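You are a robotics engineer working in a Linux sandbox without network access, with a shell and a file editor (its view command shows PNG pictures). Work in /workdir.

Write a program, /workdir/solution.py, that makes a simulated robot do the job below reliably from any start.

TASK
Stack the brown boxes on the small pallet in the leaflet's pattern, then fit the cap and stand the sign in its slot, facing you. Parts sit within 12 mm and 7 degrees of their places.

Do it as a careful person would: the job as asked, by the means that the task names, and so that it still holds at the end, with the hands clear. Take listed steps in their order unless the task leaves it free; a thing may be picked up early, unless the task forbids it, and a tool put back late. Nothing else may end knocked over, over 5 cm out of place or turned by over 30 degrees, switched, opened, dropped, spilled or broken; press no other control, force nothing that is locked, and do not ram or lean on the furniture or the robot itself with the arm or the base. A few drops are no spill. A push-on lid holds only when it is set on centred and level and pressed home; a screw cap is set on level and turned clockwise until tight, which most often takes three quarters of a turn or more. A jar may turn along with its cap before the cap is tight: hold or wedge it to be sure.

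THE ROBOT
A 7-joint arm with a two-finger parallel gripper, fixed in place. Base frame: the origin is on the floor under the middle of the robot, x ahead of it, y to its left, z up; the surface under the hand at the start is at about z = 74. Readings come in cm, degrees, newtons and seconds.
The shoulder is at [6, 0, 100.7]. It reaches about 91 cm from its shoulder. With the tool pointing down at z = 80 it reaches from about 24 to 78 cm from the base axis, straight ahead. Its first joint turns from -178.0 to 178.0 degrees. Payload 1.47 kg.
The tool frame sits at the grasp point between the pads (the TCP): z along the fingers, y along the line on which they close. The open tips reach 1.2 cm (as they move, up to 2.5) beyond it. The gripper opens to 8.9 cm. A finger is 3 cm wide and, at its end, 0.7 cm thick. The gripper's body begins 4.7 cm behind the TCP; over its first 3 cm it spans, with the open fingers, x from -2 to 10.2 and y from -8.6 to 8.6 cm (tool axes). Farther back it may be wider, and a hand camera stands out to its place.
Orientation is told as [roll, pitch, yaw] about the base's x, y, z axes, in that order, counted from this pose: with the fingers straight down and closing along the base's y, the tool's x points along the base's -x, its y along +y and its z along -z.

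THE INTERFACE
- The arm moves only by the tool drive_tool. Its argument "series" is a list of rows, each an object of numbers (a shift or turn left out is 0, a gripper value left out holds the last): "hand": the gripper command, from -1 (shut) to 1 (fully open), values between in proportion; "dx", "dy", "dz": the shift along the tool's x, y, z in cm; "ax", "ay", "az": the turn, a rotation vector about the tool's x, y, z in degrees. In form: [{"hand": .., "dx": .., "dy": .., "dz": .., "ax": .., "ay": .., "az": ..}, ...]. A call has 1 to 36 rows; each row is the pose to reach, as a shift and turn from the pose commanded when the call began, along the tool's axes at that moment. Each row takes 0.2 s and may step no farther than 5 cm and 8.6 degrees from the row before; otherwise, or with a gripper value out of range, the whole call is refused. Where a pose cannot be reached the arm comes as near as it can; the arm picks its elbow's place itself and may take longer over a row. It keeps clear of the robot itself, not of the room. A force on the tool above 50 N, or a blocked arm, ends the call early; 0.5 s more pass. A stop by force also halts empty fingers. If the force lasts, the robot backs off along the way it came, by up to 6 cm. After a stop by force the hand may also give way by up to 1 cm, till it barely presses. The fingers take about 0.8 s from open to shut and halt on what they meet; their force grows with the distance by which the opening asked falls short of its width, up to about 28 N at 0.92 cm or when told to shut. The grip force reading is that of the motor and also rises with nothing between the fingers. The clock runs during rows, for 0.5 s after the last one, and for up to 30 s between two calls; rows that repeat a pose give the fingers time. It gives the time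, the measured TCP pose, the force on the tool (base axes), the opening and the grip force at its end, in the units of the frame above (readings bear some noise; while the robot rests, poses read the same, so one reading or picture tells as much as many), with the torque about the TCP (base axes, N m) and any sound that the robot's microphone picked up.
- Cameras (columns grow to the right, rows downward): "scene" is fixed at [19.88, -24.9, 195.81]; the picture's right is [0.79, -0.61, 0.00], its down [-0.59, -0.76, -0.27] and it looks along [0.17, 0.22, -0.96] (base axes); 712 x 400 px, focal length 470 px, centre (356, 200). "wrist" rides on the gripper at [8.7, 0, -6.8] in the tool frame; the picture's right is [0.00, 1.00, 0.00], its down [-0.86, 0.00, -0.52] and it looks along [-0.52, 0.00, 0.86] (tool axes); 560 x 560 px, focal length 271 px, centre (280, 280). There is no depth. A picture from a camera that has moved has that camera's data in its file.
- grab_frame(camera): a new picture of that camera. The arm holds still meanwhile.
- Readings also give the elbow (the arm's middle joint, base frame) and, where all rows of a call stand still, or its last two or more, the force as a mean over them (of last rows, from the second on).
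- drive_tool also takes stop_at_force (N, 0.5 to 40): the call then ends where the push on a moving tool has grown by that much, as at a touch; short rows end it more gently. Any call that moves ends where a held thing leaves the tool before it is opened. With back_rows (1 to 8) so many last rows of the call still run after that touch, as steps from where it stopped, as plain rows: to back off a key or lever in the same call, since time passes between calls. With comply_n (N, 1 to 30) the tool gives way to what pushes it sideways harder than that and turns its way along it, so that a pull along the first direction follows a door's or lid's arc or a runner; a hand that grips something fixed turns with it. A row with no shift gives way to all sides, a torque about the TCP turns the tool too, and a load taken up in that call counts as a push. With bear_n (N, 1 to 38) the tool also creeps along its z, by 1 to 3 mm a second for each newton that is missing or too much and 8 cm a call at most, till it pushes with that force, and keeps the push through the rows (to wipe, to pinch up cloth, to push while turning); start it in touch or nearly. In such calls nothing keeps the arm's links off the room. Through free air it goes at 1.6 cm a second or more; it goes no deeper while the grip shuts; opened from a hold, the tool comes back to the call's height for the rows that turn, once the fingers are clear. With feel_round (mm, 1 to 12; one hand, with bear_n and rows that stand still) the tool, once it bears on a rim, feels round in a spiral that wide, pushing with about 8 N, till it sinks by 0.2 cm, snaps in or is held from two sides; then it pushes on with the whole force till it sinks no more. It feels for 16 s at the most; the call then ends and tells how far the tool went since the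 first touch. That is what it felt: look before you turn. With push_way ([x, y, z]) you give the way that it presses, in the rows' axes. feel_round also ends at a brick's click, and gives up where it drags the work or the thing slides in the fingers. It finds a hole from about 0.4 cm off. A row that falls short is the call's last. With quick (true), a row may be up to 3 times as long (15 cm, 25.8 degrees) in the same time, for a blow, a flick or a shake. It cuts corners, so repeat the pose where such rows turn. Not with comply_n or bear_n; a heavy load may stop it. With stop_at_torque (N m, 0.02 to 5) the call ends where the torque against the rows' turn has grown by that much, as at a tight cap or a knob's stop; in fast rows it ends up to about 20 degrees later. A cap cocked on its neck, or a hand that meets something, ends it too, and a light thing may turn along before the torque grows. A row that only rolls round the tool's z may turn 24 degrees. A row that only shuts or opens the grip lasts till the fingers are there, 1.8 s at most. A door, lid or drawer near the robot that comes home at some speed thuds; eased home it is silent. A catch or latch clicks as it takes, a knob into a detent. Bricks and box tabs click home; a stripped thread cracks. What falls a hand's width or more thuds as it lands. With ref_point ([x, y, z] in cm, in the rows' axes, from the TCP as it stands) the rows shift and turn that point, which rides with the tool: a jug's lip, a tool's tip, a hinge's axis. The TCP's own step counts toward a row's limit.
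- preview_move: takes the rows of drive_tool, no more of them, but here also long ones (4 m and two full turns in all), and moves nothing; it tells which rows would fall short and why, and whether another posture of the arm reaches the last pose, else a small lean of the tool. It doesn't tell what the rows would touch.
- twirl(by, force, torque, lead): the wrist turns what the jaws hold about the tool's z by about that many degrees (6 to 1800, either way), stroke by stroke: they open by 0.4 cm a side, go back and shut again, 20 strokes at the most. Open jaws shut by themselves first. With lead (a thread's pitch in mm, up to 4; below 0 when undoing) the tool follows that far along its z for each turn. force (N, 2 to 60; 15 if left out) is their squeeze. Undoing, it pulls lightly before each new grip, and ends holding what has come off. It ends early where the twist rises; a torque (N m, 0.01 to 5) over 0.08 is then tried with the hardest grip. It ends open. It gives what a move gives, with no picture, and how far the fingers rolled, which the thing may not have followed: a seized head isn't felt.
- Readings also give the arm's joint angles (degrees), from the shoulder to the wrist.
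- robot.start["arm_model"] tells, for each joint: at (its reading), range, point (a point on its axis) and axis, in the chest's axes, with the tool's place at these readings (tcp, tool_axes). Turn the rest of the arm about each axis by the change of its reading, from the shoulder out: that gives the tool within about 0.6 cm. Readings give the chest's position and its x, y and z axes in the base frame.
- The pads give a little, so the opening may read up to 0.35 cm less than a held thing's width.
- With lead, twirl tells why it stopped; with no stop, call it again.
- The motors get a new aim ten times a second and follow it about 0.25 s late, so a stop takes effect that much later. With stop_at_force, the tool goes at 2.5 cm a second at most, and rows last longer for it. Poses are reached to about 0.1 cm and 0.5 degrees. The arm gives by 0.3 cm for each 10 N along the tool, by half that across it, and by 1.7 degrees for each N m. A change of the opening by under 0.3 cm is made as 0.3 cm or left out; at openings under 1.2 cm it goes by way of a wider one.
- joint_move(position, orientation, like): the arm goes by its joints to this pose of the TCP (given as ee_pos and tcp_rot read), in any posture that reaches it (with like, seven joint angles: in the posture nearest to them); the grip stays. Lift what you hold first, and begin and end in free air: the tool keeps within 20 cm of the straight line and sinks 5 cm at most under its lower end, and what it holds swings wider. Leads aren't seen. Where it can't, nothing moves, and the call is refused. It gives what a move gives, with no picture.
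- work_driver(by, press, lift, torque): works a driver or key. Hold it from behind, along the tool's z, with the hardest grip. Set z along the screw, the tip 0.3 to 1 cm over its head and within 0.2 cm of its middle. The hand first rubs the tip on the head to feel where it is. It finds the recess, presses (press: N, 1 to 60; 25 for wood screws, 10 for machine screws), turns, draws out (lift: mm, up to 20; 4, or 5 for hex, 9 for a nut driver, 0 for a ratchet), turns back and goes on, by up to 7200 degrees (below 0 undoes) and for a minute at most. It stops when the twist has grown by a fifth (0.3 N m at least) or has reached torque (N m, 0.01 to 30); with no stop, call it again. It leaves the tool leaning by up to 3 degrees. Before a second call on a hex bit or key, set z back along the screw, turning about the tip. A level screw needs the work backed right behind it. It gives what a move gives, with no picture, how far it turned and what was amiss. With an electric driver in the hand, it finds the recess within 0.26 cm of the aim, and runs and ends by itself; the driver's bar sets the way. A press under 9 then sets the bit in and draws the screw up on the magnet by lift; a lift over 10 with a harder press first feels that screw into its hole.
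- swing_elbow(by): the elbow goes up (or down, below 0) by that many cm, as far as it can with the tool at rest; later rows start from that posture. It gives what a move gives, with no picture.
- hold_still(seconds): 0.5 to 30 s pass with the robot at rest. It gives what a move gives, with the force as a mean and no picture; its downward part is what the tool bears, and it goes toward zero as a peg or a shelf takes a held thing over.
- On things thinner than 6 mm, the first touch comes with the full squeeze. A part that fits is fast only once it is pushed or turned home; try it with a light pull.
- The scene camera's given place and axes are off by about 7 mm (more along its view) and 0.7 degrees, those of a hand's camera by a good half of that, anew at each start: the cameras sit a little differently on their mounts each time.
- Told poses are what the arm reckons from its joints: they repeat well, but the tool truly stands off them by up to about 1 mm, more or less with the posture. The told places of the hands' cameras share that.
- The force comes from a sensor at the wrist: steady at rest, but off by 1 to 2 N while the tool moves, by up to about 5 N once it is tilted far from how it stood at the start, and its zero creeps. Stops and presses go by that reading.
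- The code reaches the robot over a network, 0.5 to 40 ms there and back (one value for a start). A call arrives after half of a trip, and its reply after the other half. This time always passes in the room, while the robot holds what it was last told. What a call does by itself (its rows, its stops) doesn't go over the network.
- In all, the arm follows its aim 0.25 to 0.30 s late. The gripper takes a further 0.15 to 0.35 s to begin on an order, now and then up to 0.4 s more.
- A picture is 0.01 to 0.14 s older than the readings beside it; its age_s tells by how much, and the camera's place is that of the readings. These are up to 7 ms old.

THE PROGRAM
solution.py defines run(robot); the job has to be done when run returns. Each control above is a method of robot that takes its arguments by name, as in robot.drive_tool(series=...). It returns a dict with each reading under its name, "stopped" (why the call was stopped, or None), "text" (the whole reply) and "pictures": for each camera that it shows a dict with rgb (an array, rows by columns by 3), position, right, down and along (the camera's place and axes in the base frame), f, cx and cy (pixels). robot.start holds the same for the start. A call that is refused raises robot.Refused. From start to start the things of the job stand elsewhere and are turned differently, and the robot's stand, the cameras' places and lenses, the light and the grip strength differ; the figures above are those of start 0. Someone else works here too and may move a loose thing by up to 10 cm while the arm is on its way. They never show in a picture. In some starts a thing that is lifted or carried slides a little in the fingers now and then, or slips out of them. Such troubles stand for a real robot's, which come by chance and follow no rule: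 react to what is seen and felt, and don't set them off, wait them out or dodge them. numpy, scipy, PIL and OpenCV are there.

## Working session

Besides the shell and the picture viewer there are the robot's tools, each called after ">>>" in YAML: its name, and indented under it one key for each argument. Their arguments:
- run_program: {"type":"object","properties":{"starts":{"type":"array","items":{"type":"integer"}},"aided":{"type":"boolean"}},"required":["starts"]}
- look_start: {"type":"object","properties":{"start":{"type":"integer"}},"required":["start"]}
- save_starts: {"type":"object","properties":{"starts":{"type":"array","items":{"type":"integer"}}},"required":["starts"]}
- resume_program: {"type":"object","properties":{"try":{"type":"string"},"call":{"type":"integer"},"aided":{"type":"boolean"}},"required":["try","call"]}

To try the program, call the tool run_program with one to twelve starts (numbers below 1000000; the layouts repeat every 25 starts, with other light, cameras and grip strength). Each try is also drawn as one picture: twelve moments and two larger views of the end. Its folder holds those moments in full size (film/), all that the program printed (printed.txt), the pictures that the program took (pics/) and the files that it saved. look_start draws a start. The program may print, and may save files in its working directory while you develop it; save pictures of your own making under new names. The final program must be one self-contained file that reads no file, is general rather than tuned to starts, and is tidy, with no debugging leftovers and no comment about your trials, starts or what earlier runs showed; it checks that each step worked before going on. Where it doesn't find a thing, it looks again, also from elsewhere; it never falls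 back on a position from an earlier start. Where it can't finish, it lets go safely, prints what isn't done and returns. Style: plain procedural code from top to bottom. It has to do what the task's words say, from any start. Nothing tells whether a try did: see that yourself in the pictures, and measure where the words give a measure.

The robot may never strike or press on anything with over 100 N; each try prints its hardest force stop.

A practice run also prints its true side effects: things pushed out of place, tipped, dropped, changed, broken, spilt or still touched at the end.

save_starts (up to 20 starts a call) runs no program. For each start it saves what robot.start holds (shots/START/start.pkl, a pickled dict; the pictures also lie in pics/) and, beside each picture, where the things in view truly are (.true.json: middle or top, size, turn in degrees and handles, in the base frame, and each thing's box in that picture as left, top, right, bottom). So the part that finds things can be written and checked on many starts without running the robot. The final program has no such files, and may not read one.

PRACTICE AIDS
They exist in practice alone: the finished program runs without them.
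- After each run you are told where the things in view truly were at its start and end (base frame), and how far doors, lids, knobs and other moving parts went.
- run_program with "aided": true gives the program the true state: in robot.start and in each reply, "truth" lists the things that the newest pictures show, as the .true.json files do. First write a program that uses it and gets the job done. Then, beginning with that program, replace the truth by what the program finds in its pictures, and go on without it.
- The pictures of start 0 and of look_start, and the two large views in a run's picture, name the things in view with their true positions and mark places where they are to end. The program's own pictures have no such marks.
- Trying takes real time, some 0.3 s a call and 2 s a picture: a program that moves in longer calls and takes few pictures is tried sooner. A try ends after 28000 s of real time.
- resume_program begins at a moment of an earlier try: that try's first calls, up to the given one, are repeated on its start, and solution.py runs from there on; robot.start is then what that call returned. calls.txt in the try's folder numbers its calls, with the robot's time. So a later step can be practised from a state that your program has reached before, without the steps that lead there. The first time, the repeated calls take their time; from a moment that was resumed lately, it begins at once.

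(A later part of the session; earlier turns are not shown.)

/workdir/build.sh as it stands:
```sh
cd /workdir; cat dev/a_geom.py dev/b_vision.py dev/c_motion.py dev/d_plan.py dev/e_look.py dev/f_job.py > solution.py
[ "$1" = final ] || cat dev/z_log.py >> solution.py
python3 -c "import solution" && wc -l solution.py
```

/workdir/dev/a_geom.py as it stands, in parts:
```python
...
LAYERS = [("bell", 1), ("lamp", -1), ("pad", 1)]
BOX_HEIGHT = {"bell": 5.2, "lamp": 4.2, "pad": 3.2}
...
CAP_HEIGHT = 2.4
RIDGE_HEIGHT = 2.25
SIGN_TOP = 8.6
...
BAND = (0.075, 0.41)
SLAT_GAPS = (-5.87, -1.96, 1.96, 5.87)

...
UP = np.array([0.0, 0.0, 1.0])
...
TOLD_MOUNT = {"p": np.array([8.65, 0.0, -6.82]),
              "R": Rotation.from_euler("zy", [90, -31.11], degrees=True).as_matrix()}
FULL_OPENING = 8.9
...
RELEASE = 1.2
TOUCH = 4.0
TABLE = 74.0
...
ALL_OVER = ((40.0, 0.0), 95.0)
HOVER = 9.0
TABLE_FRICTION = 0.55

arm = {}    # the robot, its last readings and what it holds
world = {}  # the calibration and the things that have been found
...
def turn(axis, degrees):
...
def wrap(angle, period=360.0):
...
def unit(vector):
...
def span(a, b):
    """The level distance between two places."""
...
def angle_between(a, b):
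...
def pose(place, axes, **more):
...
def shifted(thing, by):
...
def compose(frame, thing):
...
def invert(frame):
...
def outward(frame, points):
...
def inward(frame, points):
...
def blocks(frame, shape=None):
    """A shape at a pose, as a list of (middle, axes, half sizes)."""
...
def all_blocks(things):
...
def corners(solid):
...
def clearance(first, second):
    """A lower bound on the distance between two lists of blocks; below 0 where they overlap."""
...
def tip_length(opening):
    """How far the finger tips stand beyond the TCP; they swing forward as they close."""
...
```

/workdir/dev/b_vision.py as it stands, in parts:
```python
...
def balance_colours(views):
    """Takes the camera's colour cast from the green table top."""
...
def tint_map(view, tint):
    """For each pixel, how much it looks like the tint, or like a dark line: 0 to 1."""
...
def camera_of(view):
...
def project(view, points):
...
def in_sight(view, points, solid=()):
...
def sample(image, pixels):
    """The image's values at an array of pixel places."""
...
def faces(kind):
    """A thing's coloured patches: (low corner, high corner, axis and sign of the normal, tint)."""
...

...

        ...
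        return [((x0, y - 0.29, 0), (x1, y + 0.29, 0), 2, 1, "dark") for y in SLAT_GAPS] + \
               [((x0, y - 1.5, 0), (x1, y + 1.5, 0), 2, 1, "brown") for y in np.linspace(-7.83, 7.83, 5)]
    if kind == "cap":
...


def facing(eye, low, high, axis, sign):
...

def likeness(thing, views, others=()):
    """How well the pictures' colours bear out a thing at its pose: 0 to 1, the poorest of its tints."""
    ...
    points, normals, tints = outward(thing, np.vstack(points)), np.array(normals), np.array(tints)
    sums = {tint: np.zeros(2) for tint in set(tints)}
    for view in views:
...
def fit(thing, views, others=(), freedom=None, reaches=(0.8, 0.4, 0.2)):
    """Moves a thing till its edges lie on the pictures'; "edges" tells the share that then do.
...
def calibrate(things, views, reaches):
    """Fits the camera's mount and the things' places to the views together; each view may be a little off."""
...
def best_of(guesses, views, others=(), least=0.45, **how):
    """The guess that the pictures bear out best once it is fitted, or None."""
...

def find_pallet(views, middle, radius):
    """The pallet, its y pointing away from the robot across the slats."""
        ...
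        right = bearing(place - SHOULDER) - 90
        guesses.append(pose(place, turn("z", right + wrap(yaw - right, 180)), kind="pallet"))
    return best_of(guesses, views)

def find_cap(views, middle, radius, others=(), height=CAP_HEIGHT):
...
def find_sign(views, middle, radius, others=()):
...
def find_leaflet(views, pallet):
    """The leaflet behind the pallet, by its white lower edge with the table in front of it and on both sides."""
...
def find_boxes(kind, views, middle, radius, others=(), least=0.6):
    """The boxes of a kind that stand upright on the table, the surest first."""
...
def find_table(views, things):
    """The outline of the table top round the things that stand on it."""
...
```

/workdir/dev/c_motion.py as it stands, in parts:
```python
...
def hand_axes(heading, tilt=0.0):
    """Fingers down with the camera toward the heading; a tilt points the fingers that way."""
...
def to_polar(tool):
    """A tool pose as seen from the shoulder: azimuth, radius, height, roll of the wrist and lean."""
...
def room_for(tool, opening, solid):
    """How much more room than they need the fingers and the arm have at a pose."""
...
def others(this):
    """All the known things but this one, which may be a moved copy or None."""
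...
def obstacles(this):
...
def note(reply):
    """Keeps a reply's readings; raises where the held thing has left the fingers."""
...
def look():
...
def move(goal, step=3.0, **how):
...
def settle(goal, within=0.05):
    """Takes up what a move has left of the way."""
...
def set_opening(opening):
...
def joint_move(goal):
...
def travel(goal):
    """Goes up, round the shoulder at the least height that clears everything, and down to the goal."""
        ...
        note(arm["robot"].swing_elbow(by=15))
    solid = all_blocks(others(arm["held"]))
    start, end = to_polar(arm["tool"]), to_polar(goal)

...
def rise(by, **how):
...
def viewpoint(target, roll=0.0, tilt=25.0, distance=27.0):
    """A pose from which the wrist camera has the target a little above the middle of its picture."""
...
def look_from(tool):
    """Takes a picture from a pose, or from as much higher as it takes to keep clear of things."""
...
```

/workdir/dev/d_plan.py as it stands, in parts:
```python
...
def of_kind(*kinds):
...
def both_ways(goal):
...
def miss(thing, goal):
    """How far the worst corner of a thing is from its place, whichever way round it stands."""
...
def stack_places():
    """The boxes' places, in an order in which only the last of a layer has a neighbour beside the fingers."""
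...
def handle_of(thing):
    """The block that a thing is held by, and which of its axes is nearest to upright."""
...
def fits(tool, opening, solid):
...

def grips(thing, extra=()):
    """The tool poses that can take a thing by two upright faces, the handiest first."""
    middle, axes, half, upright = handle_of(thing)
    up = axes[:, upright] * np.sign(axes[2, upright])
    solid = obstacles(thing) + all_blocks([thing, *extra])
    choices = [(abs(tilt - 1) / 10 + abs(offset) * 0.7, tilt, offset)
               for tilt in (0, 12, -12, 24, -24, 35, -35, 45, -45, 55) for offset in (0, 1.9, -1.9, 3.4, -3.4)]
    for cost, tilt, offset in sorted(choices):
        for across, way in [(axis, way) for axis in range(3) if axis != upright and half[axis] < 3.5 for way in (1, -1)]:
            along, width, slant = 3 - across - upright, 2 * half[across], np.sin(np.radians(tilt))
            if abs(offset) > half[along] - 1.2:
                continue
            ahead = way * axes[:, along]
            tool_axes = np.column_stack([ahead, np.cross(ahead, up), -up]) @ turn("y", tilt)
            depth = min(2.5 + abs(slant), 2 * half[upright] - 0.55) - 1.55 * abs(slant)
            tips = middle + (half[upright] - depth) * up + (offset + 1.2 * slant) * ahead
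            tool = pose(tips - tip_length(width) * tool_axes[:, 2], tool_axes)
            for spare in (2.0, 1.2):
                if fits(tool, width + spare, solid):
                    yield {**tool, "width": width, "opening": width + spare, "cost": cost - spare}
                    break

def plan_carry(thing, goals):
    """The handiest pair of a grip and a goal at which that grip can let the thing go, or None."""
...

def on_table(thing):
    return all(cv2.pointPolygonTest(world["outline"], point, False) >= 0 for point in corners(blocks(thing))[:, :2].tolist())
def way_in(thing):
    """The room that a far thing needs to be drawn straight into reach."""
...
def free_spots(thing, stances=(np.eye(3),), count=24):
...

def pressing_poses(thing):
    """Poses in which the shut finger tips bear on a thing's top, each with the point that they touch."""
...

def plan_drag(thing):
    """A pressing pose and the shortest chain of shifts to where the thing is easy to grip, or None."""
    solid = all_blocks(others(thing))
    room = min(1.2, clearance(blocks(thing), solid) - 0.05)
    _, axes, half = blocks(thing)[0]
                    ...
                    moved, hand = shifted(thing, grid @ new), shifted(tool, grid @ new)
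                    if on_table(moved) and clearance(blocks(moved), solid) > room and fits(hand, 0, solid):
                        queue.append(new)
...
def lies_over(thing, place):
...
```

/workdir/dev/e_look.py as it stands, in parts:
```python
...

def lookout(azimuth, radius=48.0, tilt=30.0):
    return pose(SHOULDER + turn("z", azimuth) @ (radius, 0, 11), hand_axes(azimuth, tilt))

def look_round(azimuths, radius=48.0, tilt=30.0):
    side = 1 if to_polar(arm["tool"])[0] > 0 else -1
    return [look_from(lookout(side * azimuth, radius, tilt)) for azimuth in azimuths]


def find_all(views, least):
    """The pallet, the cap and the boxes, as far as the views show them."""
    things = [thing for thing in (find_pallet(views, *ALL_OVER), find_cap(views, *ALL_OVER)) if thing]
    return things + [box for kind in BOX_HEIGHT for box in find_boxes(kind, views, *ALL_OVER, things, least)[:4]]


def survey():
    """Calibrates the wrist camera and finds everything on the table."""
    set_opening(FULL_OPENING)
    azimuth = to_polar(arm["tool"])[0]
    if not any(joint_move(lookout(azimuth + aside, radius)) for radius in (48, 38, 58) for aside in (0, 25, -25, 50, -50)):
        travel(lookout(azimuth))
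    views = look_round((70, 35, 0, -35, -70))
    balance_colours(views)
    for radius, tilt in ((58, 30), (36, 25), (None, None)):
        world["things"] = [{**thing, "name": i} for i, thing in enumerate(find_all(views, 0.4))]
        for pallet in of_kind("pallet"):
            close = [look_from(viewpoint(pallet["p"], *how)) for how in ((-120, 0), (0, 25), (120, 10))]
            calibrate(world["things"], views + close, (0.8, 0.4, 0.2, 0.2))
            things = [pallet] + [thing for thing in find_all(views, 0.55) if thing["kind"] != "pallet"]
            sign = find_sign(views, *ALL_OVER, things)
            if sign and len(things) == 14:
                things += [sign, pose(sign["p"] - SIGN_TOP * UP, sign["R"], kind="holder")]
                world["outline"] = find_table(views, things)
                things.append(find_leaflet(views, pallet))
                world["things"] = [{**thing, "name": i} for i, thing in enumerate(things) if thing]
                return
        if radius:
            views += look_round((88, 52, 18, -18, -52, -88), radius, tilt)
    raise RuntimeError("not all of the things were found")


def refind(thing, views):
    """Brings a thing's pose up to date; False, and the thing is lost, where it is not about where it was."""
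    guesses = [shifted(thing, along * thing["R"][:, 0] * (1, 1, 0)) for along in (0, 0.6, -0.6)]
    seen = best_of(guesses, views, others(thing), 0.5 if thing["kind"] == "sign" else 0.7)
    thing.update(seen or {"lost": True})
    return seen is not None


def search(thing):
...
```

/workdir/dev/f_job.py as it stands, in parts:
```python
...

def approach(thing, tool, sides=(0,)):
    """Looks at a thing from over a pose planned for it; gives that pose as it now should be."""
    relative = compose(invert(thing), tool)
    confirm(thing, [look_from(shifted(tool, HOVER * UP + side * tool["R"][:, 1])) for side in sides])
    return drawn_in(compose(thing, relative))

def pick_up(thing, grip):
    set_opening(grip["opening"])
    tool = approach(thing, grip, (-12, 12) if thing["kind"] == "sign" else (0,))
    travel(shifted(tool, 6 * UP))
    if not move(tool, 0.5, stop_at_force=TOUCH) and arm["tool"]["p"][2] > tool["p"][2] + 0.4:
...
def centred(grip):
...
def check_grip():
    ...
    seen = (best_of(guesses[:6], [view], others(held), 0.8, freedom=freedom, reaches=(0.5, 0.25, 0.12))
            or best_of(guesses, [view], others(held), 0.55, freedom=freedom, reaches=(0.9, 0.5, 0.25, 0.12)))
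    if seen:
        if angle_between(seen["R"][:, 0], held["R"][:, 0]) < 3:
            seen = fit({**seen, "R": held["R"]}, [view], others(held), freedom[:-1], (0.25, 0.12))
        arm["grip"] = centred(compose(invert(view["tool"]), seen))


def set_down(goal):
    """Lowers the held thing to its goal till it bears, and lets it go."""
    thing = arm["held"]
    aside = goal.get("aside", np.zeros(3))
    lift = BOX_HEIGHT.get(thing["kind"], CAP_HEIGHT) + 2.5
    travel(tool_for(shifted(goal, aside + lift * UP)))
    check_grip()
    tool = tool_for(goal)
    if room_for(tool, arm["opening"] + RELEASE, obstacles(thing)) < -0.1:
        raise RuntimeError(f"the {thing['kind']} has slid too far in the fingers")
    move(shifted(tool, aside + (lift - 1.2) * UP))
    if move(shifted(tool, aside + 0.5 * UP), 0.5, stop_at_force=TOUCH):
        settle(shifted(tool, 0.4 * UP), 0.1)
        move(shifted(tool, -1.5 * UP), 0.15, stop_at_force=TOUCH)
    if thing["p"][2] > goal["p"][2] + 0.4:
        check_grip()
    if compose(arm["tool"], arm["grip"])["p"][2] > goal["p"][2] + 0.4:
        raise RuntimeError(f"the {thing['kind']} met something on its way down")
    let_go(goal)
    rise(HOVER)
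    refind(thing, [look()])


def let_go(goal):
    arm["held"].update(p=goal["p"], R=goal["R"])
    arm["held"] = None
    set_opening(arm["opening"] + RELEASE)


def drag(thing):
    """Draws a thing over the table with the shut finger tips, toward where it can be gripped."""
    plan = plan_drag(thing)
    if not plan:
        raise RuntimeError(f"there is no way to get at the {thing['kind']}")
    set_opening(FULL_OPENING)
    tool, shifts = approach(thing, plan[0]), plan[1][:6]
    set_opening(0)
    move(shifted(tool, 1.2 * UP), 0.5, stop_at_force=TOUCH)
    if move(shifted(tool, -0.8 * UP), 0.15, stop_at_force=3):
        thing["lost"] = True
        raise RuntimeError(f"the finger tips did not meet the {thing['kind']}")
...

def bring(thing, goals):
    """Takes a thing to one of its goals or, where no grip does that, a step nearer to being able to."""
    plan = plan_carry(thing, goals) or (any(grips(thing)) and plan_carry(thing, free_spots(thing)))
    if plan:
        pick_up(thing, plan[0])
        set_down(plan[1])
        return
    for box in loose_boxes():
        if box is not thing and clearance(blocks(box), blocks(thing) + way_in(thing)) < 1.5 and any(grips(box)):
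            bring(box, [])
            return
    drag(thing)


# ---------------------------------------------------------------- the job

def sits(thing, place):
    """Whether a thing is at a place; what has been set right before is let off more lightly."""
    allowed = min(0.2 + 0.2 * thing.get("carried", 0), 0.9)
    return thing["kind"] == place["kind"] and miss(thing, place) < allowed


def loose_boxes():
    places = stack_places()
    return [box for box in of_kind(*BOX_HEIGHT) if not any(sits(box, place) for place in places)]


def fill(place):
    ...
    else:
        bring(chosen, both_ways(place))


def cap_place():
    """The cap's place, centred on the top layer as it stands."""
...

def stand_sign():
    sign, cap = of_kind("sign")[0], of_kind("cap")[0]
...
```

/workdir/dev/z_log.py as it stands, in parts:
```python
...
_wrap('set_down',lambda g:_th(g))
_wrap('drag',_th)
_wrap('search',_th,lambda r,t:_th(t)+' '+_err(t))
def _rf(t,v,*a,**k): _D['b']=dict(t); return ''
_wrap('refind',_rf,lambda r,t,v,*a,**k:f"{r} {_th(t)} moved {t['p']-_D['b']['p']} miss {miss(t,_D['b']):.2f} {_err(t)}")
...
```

```bash
cd /workdir && python3 - <<'EOF'
import sys; sys.path.insert(0,'dev')
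from sub import *
# ---- vision
s=open('dev/b_vision.py').read()
i=s.index('def likeness('); j=s.index('    sums = {tint: np.zeros(2)')
s=s[:i]+'''def patches(kind, spacing):
    """Points spread over the plain parts of a thing's faces, with their normals, tints and areas."""
    found = []
    for low, high, axis, sign, tint in faces(kind):
        size = np.subtract(high, low)
        counts = np.maximum(1, np.round(size / spacing)).astype(int)
        grid = low + (np.indices(counts).reshape(3, -1).T + 0.5) / counts * size
        if tint == kind and axis == 2:
            grid = grid[np.abs(grid[:, 0]) > 2.6]
        if kind == "sign":
            grid = grid[np.abs(grid[:, 2] + 2.8) > 1.7]
        found += [(point, sign * np.eye(3)[axis], tint, np.delete(size / counts, axis).prod()) for point in grid]
    return [np.array(column) for column in zip(*found)]


def likeness(thing, views, others=()):
    """How well the pictures' colours bear out a thing at its pose: 0 to 1, the poorest of its tints."""
    points, normals, tints, _ = patches(thing["kind"], 0.7)
    points, normals = outward(thing, points), normals @ thing["R"].T
'''+s[j:]
s+='''def evidence(view, tint, others):
    """Two maps to rate guesses by: where the tint shows and no known thing explains it, and where cardboard does."""
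    eye = camera_of(view)["p"]
    known = np.zeros(view["rgb"].shape[:2], np.uint8)
    for thing in others:
        for low, high, axis, sign, own in faces(thing["kind"]):
            points = corners(blocks(thing, [(low, high)]))
            if own == tint and facing(inward(thing, eye), low, high, axis, sign) > 0 and in_sight(view, points).any():
                outline = cv2.convexHull(project(view, points).clip(-2000, 2000).astype(np.int32))
                cv2.fillConvexPoly(known, outline, 1)
    fresh = (2 * tint_map(view, tint) - 1) * (1 - cv2.dilate(known, np.ones((5, 5), np.uint8)))
    return np.dstack([fresh, 0.4 * (tint_map(view, "brown") - 0.8)]).astype(np.float32)


def find_tumbled(kind, views, middle, radius, others):
    """A thing that lies any way up, on anything: random guesses climb toward the colour that is unexplained."""
    tint = kind if kind in BOX_HEIGHT else "bell"
    maps = [evidence(view, tint, others) for view in views]
    points, normals, tints, areas = patches(kind, 1.4 if kind != "cap" else 2.4)
    tinted = tints == tint

    def rate(places, turns):
        axes, total = turns.as_matrix().transpose(0, 2, 1), 0
        spots, ways = places[:, None] + points @ axes, normals @ axes
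        for view, both in zip(views, maps):
            values = sample(both, project(view, spots.reshape(-1, 3))).reshape(len(places), -1, 2)
            shown = np.maximum(0, (unit(camera_of(view)["p"] - places)[:, None] * ways).sum(axis=2)) * areas
            total = total + (shown * np.where(tinted, values[..., 0], values[..., 1])).sum(axis=1)
        return total

    cells = np.mgrid[-radius:radius, -radius:radius, 0.4:20].reshape(3, -1).T + (*middle[:2], world["table"])
    votes = sum(in_sight(view, cells) * sample(cv2.blur(np.maximum(both[..., 0], 0), (7, 7)), project(view, cells)) ** 2
                for view, both in zip(views, maps))
    dice = np.random.default_rng(0)
    turns = Rotation.from_quat(dice.normal(size=(12000, 4)))
    places = dice.choice(cells[np.argsort(-votes)[:150]], 12000) - turns.apply(dice.choice(points[tinted], 12000))
    ratings = rate(places, turns)
    for count, size in ((1500, 1.0), (600, 0.7), (250, 0.45), (100, 0.3), (40, 0.15)):
        keep = np.argsort(-ratings)[:count]
        places, turns, ratings = places[keep], turns[keep], ratings[keep]
        for _ in range(25):
            new_places = places + dice.normal(size=(count, 3)) * size * 0.7
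            new_turns = Rotation.from_rotvec(dice.normal(size=(count, 3)) * size * 0.2) * turns
            new_ratings = rate(new_places, new_turns)
            better = new_ratings > ratings
            places[better], ratings[better] = new_places[better], new_ratings[better]
            turns = Rotation.from_quat(np.where(better[:, None], new_turns.as_quat(), turns.as_quat()))
    guesses = [pose(place, axes, kind=kind) for place, axes in zip(places, turns.as_matrix())]
    return best_of(guesses, views, others, 0.6, freedom=np.diag([1, 1, 1, 10, 10, 10]), reaches=(1.0, 0.6, 0.3, 0.2))


'''
open('dev/b_vision.py','w').write(s)
sub('dev/b_vision.py',('''        guesses.append(pose(place, turn("z", right + wrap(yaw - right, 180)), kind="pallet"))
    return best_of(guesses, views)''','''        axes = turn("z", right + wrap(yaw - right, 180))
        guesses += [pose(place + slats * SLAT_PITCH * axes[:, 1], axes, kind="pallet") for slats in (0, -1, 1)]
    return best_of(guesses, views, (), least)'''),("def find_pallet(views, middle, radius):","def find_pallet(views, middle, radius, least):"),
("for y in np.linspace(-7.83, 7.83, 5)]","for y in SLAT_PITCH * np.arange(-2, 3)]"))
sub('dev/a_geom.py',("SLAT_GAPS = (-5.87, -1.96, 1.96, 5.87)","SLAT_PITCH = 3.915\nSLAT_GAPS = SLAT_PITCH * np.arange(-1.5, 2)"))
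sub('dev/c_motion.py',('    solid = all_blocks(others(arm["held"]))\n','    solid = obstacles(arm["held"])\n'))
# ---- planning
fn('dev/d_plan.py','grips','''
def grips(thing, extra=()):
    """The tool poses that can take a thing by two upright faces, the handiest first."""
    middle, axes, half, upright = handle_of(thing)
    up = axes[:, upright] * np.sign(axes[2, upright])
    solid = obstacles(thing) + all_blocks([thing, *extra])
    choices = [(abs(tilt - 1) / 10 + abs(offset) * 0.7, tilt, offset)
               for tilt in (0, 12, -12, 24, -24, 35, -35, 45, -45, 55) for offset in (0, 1, -1, 1.9, -1.9, 3.4, -3.4)]
    narrow = [axis for axis in range(3) if axis != upright and half[axis] < 2.8]
    for (cost, tilt, offset), across, way in product(sorted(choices), narrow, (1, -1)):
        along, width, slant = 3 - across - upright, 2 * half[across], np.sin(np.radians(tilt))
        ahead = way * axes[:, along]
        tool_axes = np.column_stack([ahead, np.cross(ahead, up), -up]) @ turn("y", tilt)
        for depth, spare in ((3.6, 2.0), (2.5, 2.0), (2.2, 1.2)) if abs(offset) < half[along] - 0.5 else ():
            depth = min(depth + abs(slant), 2 * half[upright] - 0.55) - 1.55 * abs(slant)
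            tips = middle + (half[upright] - depth) * up + (offset + 1.2 * slant) * ahead
            tool = pose(tips - tip_length(width) * tool_axes[:, 2], tool_axes)
            if fits(tool, width + spare, solid):
                yield {**tool, "up": up, "width": width, "opening": width + spare, "cost": cost - spare}
                break
''')
sub('dev/d_plan.py',("def plan_drag(thing):","def plan_drag(thing, room):"),("room = min(1.2, clearance","room = min(room, clearance"),("on_table(moved)","on_table(moved, 1.5)"))
fn('dev/d_plan.py','on_table','''
def on_table(thing, overhang=0.0):
    points = corners(blocks(thing))[:, :2].tolist()
    return all(cv2.pointPolygonTest(world["outline"], point, True) > -overhang for point in points)
''')
sub('dev/d_plan.py',("def pressing_poses(",'''def spots_on_end(box):
    """Poses on its end from which a tumbled box can be laid the right way up."""
    spots = []
    for spot in free_spots(box, (turn("y", 90), turn("y", -90)), 400)[::7]:
        flat = np.r_[spot["p"][:2], world["table"] + BOX_HEIGHT[box["kind"]] / 2]
        if plan_carry({**box, **spot}, [pose(flat, turn("z", yaw)) for yaw in range(0, 360, 45)]):
            spots.append(spot)
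    return spots


def pressing_poses('''))
# ---- looking
s=open('dev/e_look.py').read(); s=s[:s.index('def find_all')]+'''def find_all(views, least):
    """The pallet, the cap and the boxes, as far as the views show them."""
    things = [thing for thing in (find_pallet(views, *ALL_OVER, least), find_cap(views, *ALL_OVER)) if thing]
    return things + [box for kind in BOX_HEIGHT for box in find_boxes(kind, views, *ALL_OVER, things, least)[:4]]


def remember(things):
    world["things"] = [{**thing, "name": i} for i, thing in enumerate(things) if thing]


def survey():
    """Calibrates the wrist camera and finds everything on the table."""
    set_opening(FULL_OPENING)
    azimuth = to_polar(arm["tool"])[0]
    for radius, aside in product((48, 38, 58), (0, 25, -25, 50, -50)):
        if joint_move(lookout(azimuth + aside, radius)):
            break
    views = []
    for widest, count, radius in ((70, 5, 48), (88, 6, 58), (80, 5, 38)):
        views += look_round(np.linspace(widest, -widest, count), radius)
        balance_colours(views)
        remember(find_all(views, 0.35))
        if not of_kind("pallet"):
            continue
        views += [look_from(viewpoint(of_kind("pallet")[0]["p"], *how)) for how in ((-120, 0), (0, 25), (120, 10))]
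        calibrate(world["things"], views, (0.8, 0.4, 0.2))
        things = find_all(views, 0.55)
        calibrate(things, views, (0.3, 0.2))
        sign = find_sign(views, *ALL_OVER, things)
        if sign and len(things) == 2 + 4 * len(LAYERS):
            things += [sign, pose(sign["p"] - SIGN_TOP * UP, sign["R"], kind="holder")]
            world["outline"] = find_table(views, things)
            remember(things + [find_leaflet(views, things[0])])
            return
    raise RuntimeError("not all of the things were found")


def refind(thing, views):
    """Brings a thing's pose up to date; False, and the thing is lost, where it is not about where it was."""
    guesses = [shifted(thing, along * thing["R"][:, 0] * (1, 1, 0)) for along in (0, 0.6, -0.6, 2, -2, 3.5, -3.5, 5, -5)]
    seen = (best_of(guesses[:3], views, others(thing), 0.85)
            or best_of(guesses, views, others(thing), 0.55 - 0.15 * thing.get("false alarms", 0)))
    thing.update(seen or {"lost": True})
    return seen is not None


def look_about(middle, rolls, distance):
    set_opening(FULL_OPENING)
    return [look_from(viewpoint(middle, roll, 15, distance)) for roll in rolls]


def look_over(middle):
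    """Measures anew what stands uncovered about a place."""
    views = look_about(middle, (-40, 40), 26)
    loose = of_kind("cap", *BOX_HEIGHT)
    for thing in loose:
        if span(thing["p"], middle) < 13 and not any(lies_over(other, thing) for other in loose if other is not thing):
            refind(thing, views)


def find_upright(thing, views, middle, radius):
    if thing["kind"] == "cap":
        return find_cap(views, middle, radius, others(thing))
    if thing["kind"] == "sign":
        return find_sign(views, middle, radius, others(thing))
    return next(iter(find_boxes(thing["kind"], views, middle, radius, others(thing))), None)


def search(thing):
    """Looks for a lost thing, first about where it was, then all over the table."""
    middle = np.r_[thing["p"][:2], world["table"] + 4]
    for wide in (False, True):
        views = look_round(np.linspace(85, -85, 9), 48) if wide else look_about(middle, (-70, 0, 70), 34)
        radius = 45 if wide else 24
        found = find_upright(thing, views, *(ALL_OVER if wide else (middle, radius)))
        if not found or found["score"] < 0.88:
            both = filter(None, (found, find_tumbled(thing["kind"], views, middle, radius, others(thing))))
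            found = max(both, key=lambda guess: guess["score"] + 0.05 * (guess is found), default=None)
        if found:
            if miss(found, thing) < 0.7:
                thing["false alarms"] = thing.get("false alarms", 0) + 1
            thing.update(found, lost=False)
            if clearance(blocks(thing), all_blocks(others(thing))) < 1.5:
                world["doubt"] = thing["p"]
            return
    raise RuntimeError(f"the {thing['kind']} was not found")


'''
s=s.replace("def lookout(azimuth, radius=48.0, tilt=30.0)","def lookout(azimuth, radius)").replace("hand_axes(azimuth, tilt)","hand_axes(azimuth, 30)").replace("radius=48.0, tilt=30.0","radius").replace("radius, tilt))","radius))")
open('dev/e_look.py','w').write(s)
# ---- handling
F='dev/f_job.py'
sub(F,("travel(shifted(tool, 6 * UP))",'travel(shifted(tool, 7 * grip["up"]))'),
('''    if seen:
        if angle_between(seen["R"][:, 0], held["R"][:, 0]) < 3:
            seen = fit({**seen, "R": held["R"]}, [view], others(held), freedom[:-1], (0.25, 0.12))
        arm["grip"] = centred(compose(invert(view["tool"]), seen))''','''    if seen and angle_between(seen["R"][:, 0], held["R"][:, 0]) < 2.5:
        seen = fit({**seen, "R": held["R"]}, [view], others(held), freedom[:-1], (0.25, 0.12))
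    if seen:
        arm["grip"] = centred(compose(invert(view["tool"]), seen))'''),("others(held), 0.55,","others(held), 0.5,"),
("plan = plan_drag(thing)","plan = plan_drag(thing, 1.2) or plan_drag(thing, 0.5)"))
fn(F,'set_down','''
def set_down(goal):
    """Lowers the held thing to its goal, clear of its neighbours till the last moment, and lets it go as it bears."""
    thing = arm["held"]
    aside = goal.get("aside", np.zeros(3))
    lift = BOX_HEIGHT.get(thing["kind"], CAP_HEIGHT) + 3.0
    travel(tool_for(shifted(goal, aside + lift * UP)))
    for _ in range(2):
        check_grip()
        tool = tool_for(goal)
        if room_for(tool, arm["opening"] + RELEASE, obstacles(thing)) < -0.2:
            raise RuntimeError(f"the {thing['kind']} has slid too far in the fingers")
        move(shifted(tool, aside + (lift - 1.0) * UP))
        if move(shifted(tool, aside + 0.5 * UP), 0.5, stop_at_force=TOUCH):
            settle(shifted(tool, 0.4 * UP), 0.1)
            if not move(shifted(tool, -1.2 * UP), 0.15, stop_at_force=TOUCH):
                if thing["p"][2] < goal["p"][2] + 0.4 and span(thing["p"], goal["p"]) < 0.5:
                    break
        move(shifted(tool, aside + lift * UP), 1.5)
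    else:
        world["doubt"] = goal["p"]
        raise RuntimeError(f"the {thing['kind']} did not come to rest at its place")
    let_go(goal)
    refind(thing, [look()])
''')
fn(F,'let_go','''
def let_go(goal):
    arm["held"].update(p=goal["p"], R=goal["R"])
    arm["held"] = None
    set_opening(arm["opening"] + RELEASE)
    rise(HOVER)


def put_aside():
    """Sets the held thing on a free spot of the table, another one at each go."""
    held = arm["held"]
    spots = [spot for spot in free_spots(held, count=200)
             if span(spot["p"], held["p"]) > 8 and fits(tool_for(spot), arm["opening"] + RELEASE, obstacles(held))]
    if not spots:
        raise RuntimeError(f"there is no free spot for the {held['kind']}")
    set_down(spots[0])
''')
fn(F,'bring','''
def bring(thing, goals):
    """Takes a thing to one of its goals or, where no grip does that, a step nearer to being able to."""
    for other in of_kind("cap", *BOX_HEIGHT):
        if other["p"][2] > thing["p"][2] + 0.5 and lies_over(other, thing):
            return bring(other, [])
    plan = plan_carry(thing, goals)
    if not plan and any(grips(thing)):
        plan = plan_carry(thing, free_spots(thing, count=24)) or plan_carry(thing, free_spots(thing, count=400))
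        if not plan and thing["kind"] in BOX_HEIGHT:
            plan = plan_carry(thing, spots_on_end(thing))
    if plan:
        pick_up(thing, plan[0])
        return set_down(plan[1])
    for box in loose_boxes():
        if box is not thing and clearance(blocks(box), blocks(thing) + way_in(thing)) < 1.5 and any(grips(box)):
            return bring(box, [])
    return drag(thing)
''')
fn(F,'sits','''
def sits(thing, place):
    """Whether a thing is at a place; a box that has been handled again is let off more lightly."""
    allowed = min(0.25 + 0.2 * thing.get("carried", 0), 0.85) if thing["kind"] in BOX_HEIGHT else 0.85
    return thing["kind"] == place["kind"] and not thing.get("lost") and miss(thing, place) < allowed


def open_places():
    return [place for place in stack_places() if not any(sits(box, place) for box in of_kind(place["kind"]))]
''')
sub(F,('''        bring(chosen, both_ways(place))
''','''        bring(chosen, both_ways(place))
    if not any(other["kind"] == place["kind"] for other in open_places()):
        world["doubt"] = np.r_[of_kind("pallet")[0]["p"][:2], place["p"][2]]
'''))
s=open(F).read(); s=s[:s.index('def stand_sign')]+'''def slot_in(goal):
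    """Feels for the slot with the held sign's tab, nearest places first, and lets the sign go in it."""
    tool = tool_for(goal)
    travel(shifted(tool, (RIDGE_HEIGHT + 3.5) * UP))
    move(shifted(tool, (RIDGE_HEIGHT + 0.6) * UP), 0.3, stop_at_force=TOUCH)
    rim = arm["tool"]["p"][2] - tool["p"][2] - (0 if arm["stopped"] else 0.6)
    for along, across in sorted(product(range(-3, 4), range(-1, 2)), key=lambda step: np.hypot(step[0], 1.3 * step[1])):
        aim = shifted(tool, goal["R"] @ (0.4 * along, 0.15 * across, 0))
        settle(shifted(aim, (rim + 0.6) * UP), 0.04)
        move(shifted(aim, -0.6 * UP), 0.12, stop_at_force=TOUCH + 1)
        height = arm["tool"]["p"][2] - tool["p"][2]
        if height < rim - 1.3:
            let_go(goal)
            return
        rim = max(rim, height)
        move(shifted(aim, (rim + 0.6) * UP), 0.5)
    raise RuntimeError("the sign did not go into its slot")


def stand_sign():
    sign, cap = of_kind("sign")[0], of_kind("cap")[0]
    # The side that faces away from the pallet in the holder comes to face the robot.
    place = min(both_ways(sign_place()), key=lambda way: angle_between(turn("z", 45) @ way["R"][:, 0], sign["R"][:, 0]))
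    in_cap = compose(invert(cap), place)
    if not arm["held"]:
        plan = plan_carry(sign, [place]) or plan_carry(sign, both_ways(place))
        if not plan:
            raise RuntimeError("there is no way to grip the sign")
        pick_up(sign, plan[0])
        in_cap = compose(invert(cap), plan[1])
    tool = tool_for(compose(cap, in_cap))
    confirm(cap, look_beside(shifted(tool, (RIDGE_HEIGHT + 3.5) * UP), 3))
    slot_in(compose(cap, in_cap))
    views = look_beside(shifted(tool, HOVER * UP), 12)
    refind(sign, views)
    refind(cap, views)


def still_to_do():
    if "outline" not in world:
        return ["finding the things"]
    left = [f"placing a {place['kind']} box" for place in open_places()]
    if left or not sits(of_kind("cap")[0], cap_place()):
        left.append("fitting the cap")
    if left or not sits(of_kind("sign")[0], sign_place()):
        left.append("standing the sign")
    return left


def do_next():
    """Does one step of the first thing that is still to be done."""
    lost = [thing for thing in world["things"] if thing.get("lost")]
    if "outline" not in world:
        survey()
    elif arm["held"] and arm["held"]["kind"] != "sign":
        put_aside()
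    elif arm["held"] and lost:
        slot_in(holder_place())
    elif lost:
        search(lost[0])
    elif "doubt" in world and not arm["held"]:
        look_over(world.pop("doubt"))
    elif open_places():
        fill(open_places()[0])
    elif not sits(of_kind("cap")[0], cap_place()):
        bring(of_kind("cap")[0], both_ways(cap_place()))
    else:
        stand_sign()


def holder_place():
    return {**shifted(of_kind("holder")[0], SIGN_TOP * UP), "kind": "sign"}


def leave_off(last_resort):
    """Puts away what is held, at the last resort by lowering it where it is, and lifts the hand clear."""
    if arm["held"] and last_resort:
        move(shifted(arm["tool"], (world["table"] - arm["tool"]["p"][2]) * UP), 0.3, stop_at_force=TOUCH)
        let_go(arm["held"])
    elif arm["held"] and arm["held"]["kind"] == "sign":
        slot_in(holder_place())
    elif arm["held"]:
        put_aside()
    rise(max(1.0, world["table"] + 32 - arm["tool"]["p"][2]))


def run(robot):
    arm.clear()
    world.clear()
    arm.update(robot=robot, offset=np.zeros(3), held=None)
    world.update(mount=dict(TOLD_MOUNT), table=TABLE, things=[])
    note(robot.start)
    troubles = []
    for _ in range(MOST_STEPS):
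        if not still_to_do() or (len(troubles) >= 5 and len(set(troubles[-5:])) == 1):
            break
        try:
            do_next()
        except (RuntimeError, robot.Refused) as trouble:
            print(f"Trouble: {trouble}")
            troubles.append((str(trouble), len(still_to_do())))
    for last_resort in (False, False, True):
        try:
            leave_off(last_resort)
            break
        except (RuntimeError, robot.Refused) as trouble:
            print(f"Trouble: {trouble}")
    print("Not done: " + ", ".join(still_to_do()) if still_to_do() else "Done.")
'''
s=s.replace('''def approach(thing, tool, sides=(0,)):''','''def approach(thing, tool):''').replace('''    confirm(thing, [look_from(shifted(tool, HOVER * UP + side * tool["R"][:, 1])) for side in sides])
''','''    above = shifted(tool, HOVER * UP)
    confirm(thing, look_beside(above, 12) if thing["kind"] == "sign" else [look_from(above)])
''').replace('''approach(thing, grip, (-12, 12) if thing["kind"] == "sign" else (0,))''','approach(thing, grip)')
s=s.replace('''    set_opening(grip["opening"])
    tool = approach''','''    clear_hand(grip["opening"])
    tool = approach''').replace('''    set_opening(FULL_OPENING)
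    tool, shifts''','''    clear_hand(FULL_OPENING)
    tool, shifts''')
open(F,'w').write(s)
sub('dev/e_look.py',("    set_opening(FULL_OPENING)\n    return [look_from(viewpoint","    clear_hand(FULL_OPENING)\n    return [look_from(viewpoint"))
s=open('dev/c_motion.py').read()+'''def look_beside(tool, by):
    return [look_from(shifted(tool, side * by * tool["R"][:, 1])) for side in (-1, 1)]


def clear_hand(opening):
    """Sets the opening of the empty hand, lifting it first where it is among things."""
    if room_for(arm["tool"], FULL_OPENING, obstacles(None)) < 2.5:
        rise(6)
    set_opening(opening)


'''
open('dev/c_motion.py','w').write(s)
sub('dev/a_geom.py',("HOVER = 9.0\n","HOVER = 10.0\nMOST_STEPS = 90\n"))
sub('dev/z_log.py',("_wrap('drag',_th)","_wrap('drag',_th)\n_wrap('look_over',str)\n_wrap('slot_in',_th)"))
sub('dev/stats.py',("""\"'stop_at_force': 3\"""","""\"'stop_at_force': 5\""""))
EOF
sh build.sh
cat > t.py <<'EOF'
exec(open('dev/tl.py').read())
for r in sorted(glob.glob('runs/011*')):
    r=r[5:]; V=[load(r,n) for n in range(1,9)]; TT=sum([pickle.load(open(f'runs/{r}/v{n:03d}.pkl','rb'))['truth'] for n in range(1,9)],[]); T=TT
    world['mount']=dict(TOLD_MOUNT); t0=time.time()
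    a=find_all(V[:5],.35); s0=a[0]['score']; calibrate(a,V,(.8,.4,.2)); th=find_all(V,.55); calibrate(th,V,(.3,.2)); sg=find_sign(V,*ALL_OVER,th); lf=find_leaflet(V,th[0])
    print(r,len(a),len(th),'%.2f %.2f min %.2f'%(s0,th[0]['score'],min(t['score'] for t in th)),err(th[0]),round(sg['score'],2),err(sg)[3].round(1),lf and err(lf)[3].round(),round(time.time()-t0))
    for t in (th[1],th[3],th[7],th[11]):
        if r[-1] not in '37': continue
        t0=time.time(); o=[x for x in th+[sg] if x is not t]; W=sorted(V,key=lambda v:np.linalg.norm(project(v,t['p'][None])-(280,200)))[:3]; f=find_tumbled(t['kind'],W,t['p']+5,24,o); print('    ',t['kind'],f and (round(f['score'],2),round(miss(f,t),2)),round(time.time()-t0,1))
EOF
python3 t.py
```

```text
1468 solution.py
011_start1 14 14 0.69 0.96 min 0.75 [-0.03 -0.07  0.   -0.02] 0.98 -0.2 -0.0 25
011_start12 14 14 0.86 0.96 min 0.85 [0.03 0.16 0.   0.09] 0.91 -0.2 0.0 26
011_start14 14 14 0.79 0.98 min 0.83 [-0.03  0.07  0.   -0.01] 0.97 0.0 0.0 26
011_start18 14 14 0.51 0.97 min 0.77 [-0.07  0.04  0.    0.05] 0.99 -0.1 0.0 26
011_start22 14 14 0.94 0.91 min 0.63 [0.12 0.01 0.   0.01] 0.92 -0.2 -0.0 26
011_start3 14 14 0.79 0.97 min 0.80 [ 0.04 -0.1   0.   -0.07] 0.98 -0.2 -0.0 26
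     cap (0.87, np.float64(0.14)) 5.3
     bell (0.94, np.float64(0.08)) 5.7
     lamp (0.93, np.float64(0.13)) 5.6
     pad (0.95, np.float64(0.06)) 6.2
011_start4 14 14 0.77 0.97 min 0.85 [-0.1   0.03  0.   -0.06] 0.98 0.0 -0.0 25
011_start7 14 14 0.49 0.97 min 0.83 [ 0.1  -0.1   0.    0.02] 0.99 -0.0 -0.0 26
     cap (0.76, np.float64(0.15)) 5.4
     bell (0.96, np.float64(0.03)) 6.3
     lamp (0.96, np.float64(0.08)) 6.1
     pad (0.97, np.float64(0.1)) 5.9
011_start8 14 14 0.52 0.95 min 0.78 [-0.08 -0.07  0.   -0.04] 0.84 -0.6 14.0 26Traceback (most recent call last):
  File "/workdir/t.py", line 6, in <module>
    print(r,len(a),len(th),'%.2f %.2f min %.2f'%(s0,th[0]['score'],min(t['score'] for t in th)),err(th[0]),round(sg['score'],2),err(sg)[3].round(1),lf and err(lf)[3].round(),round(time.time()-t0))
                                                                                                                 ~~^^^^^^^^^
TypeError: 'NoneType' object is not subscriptable
```

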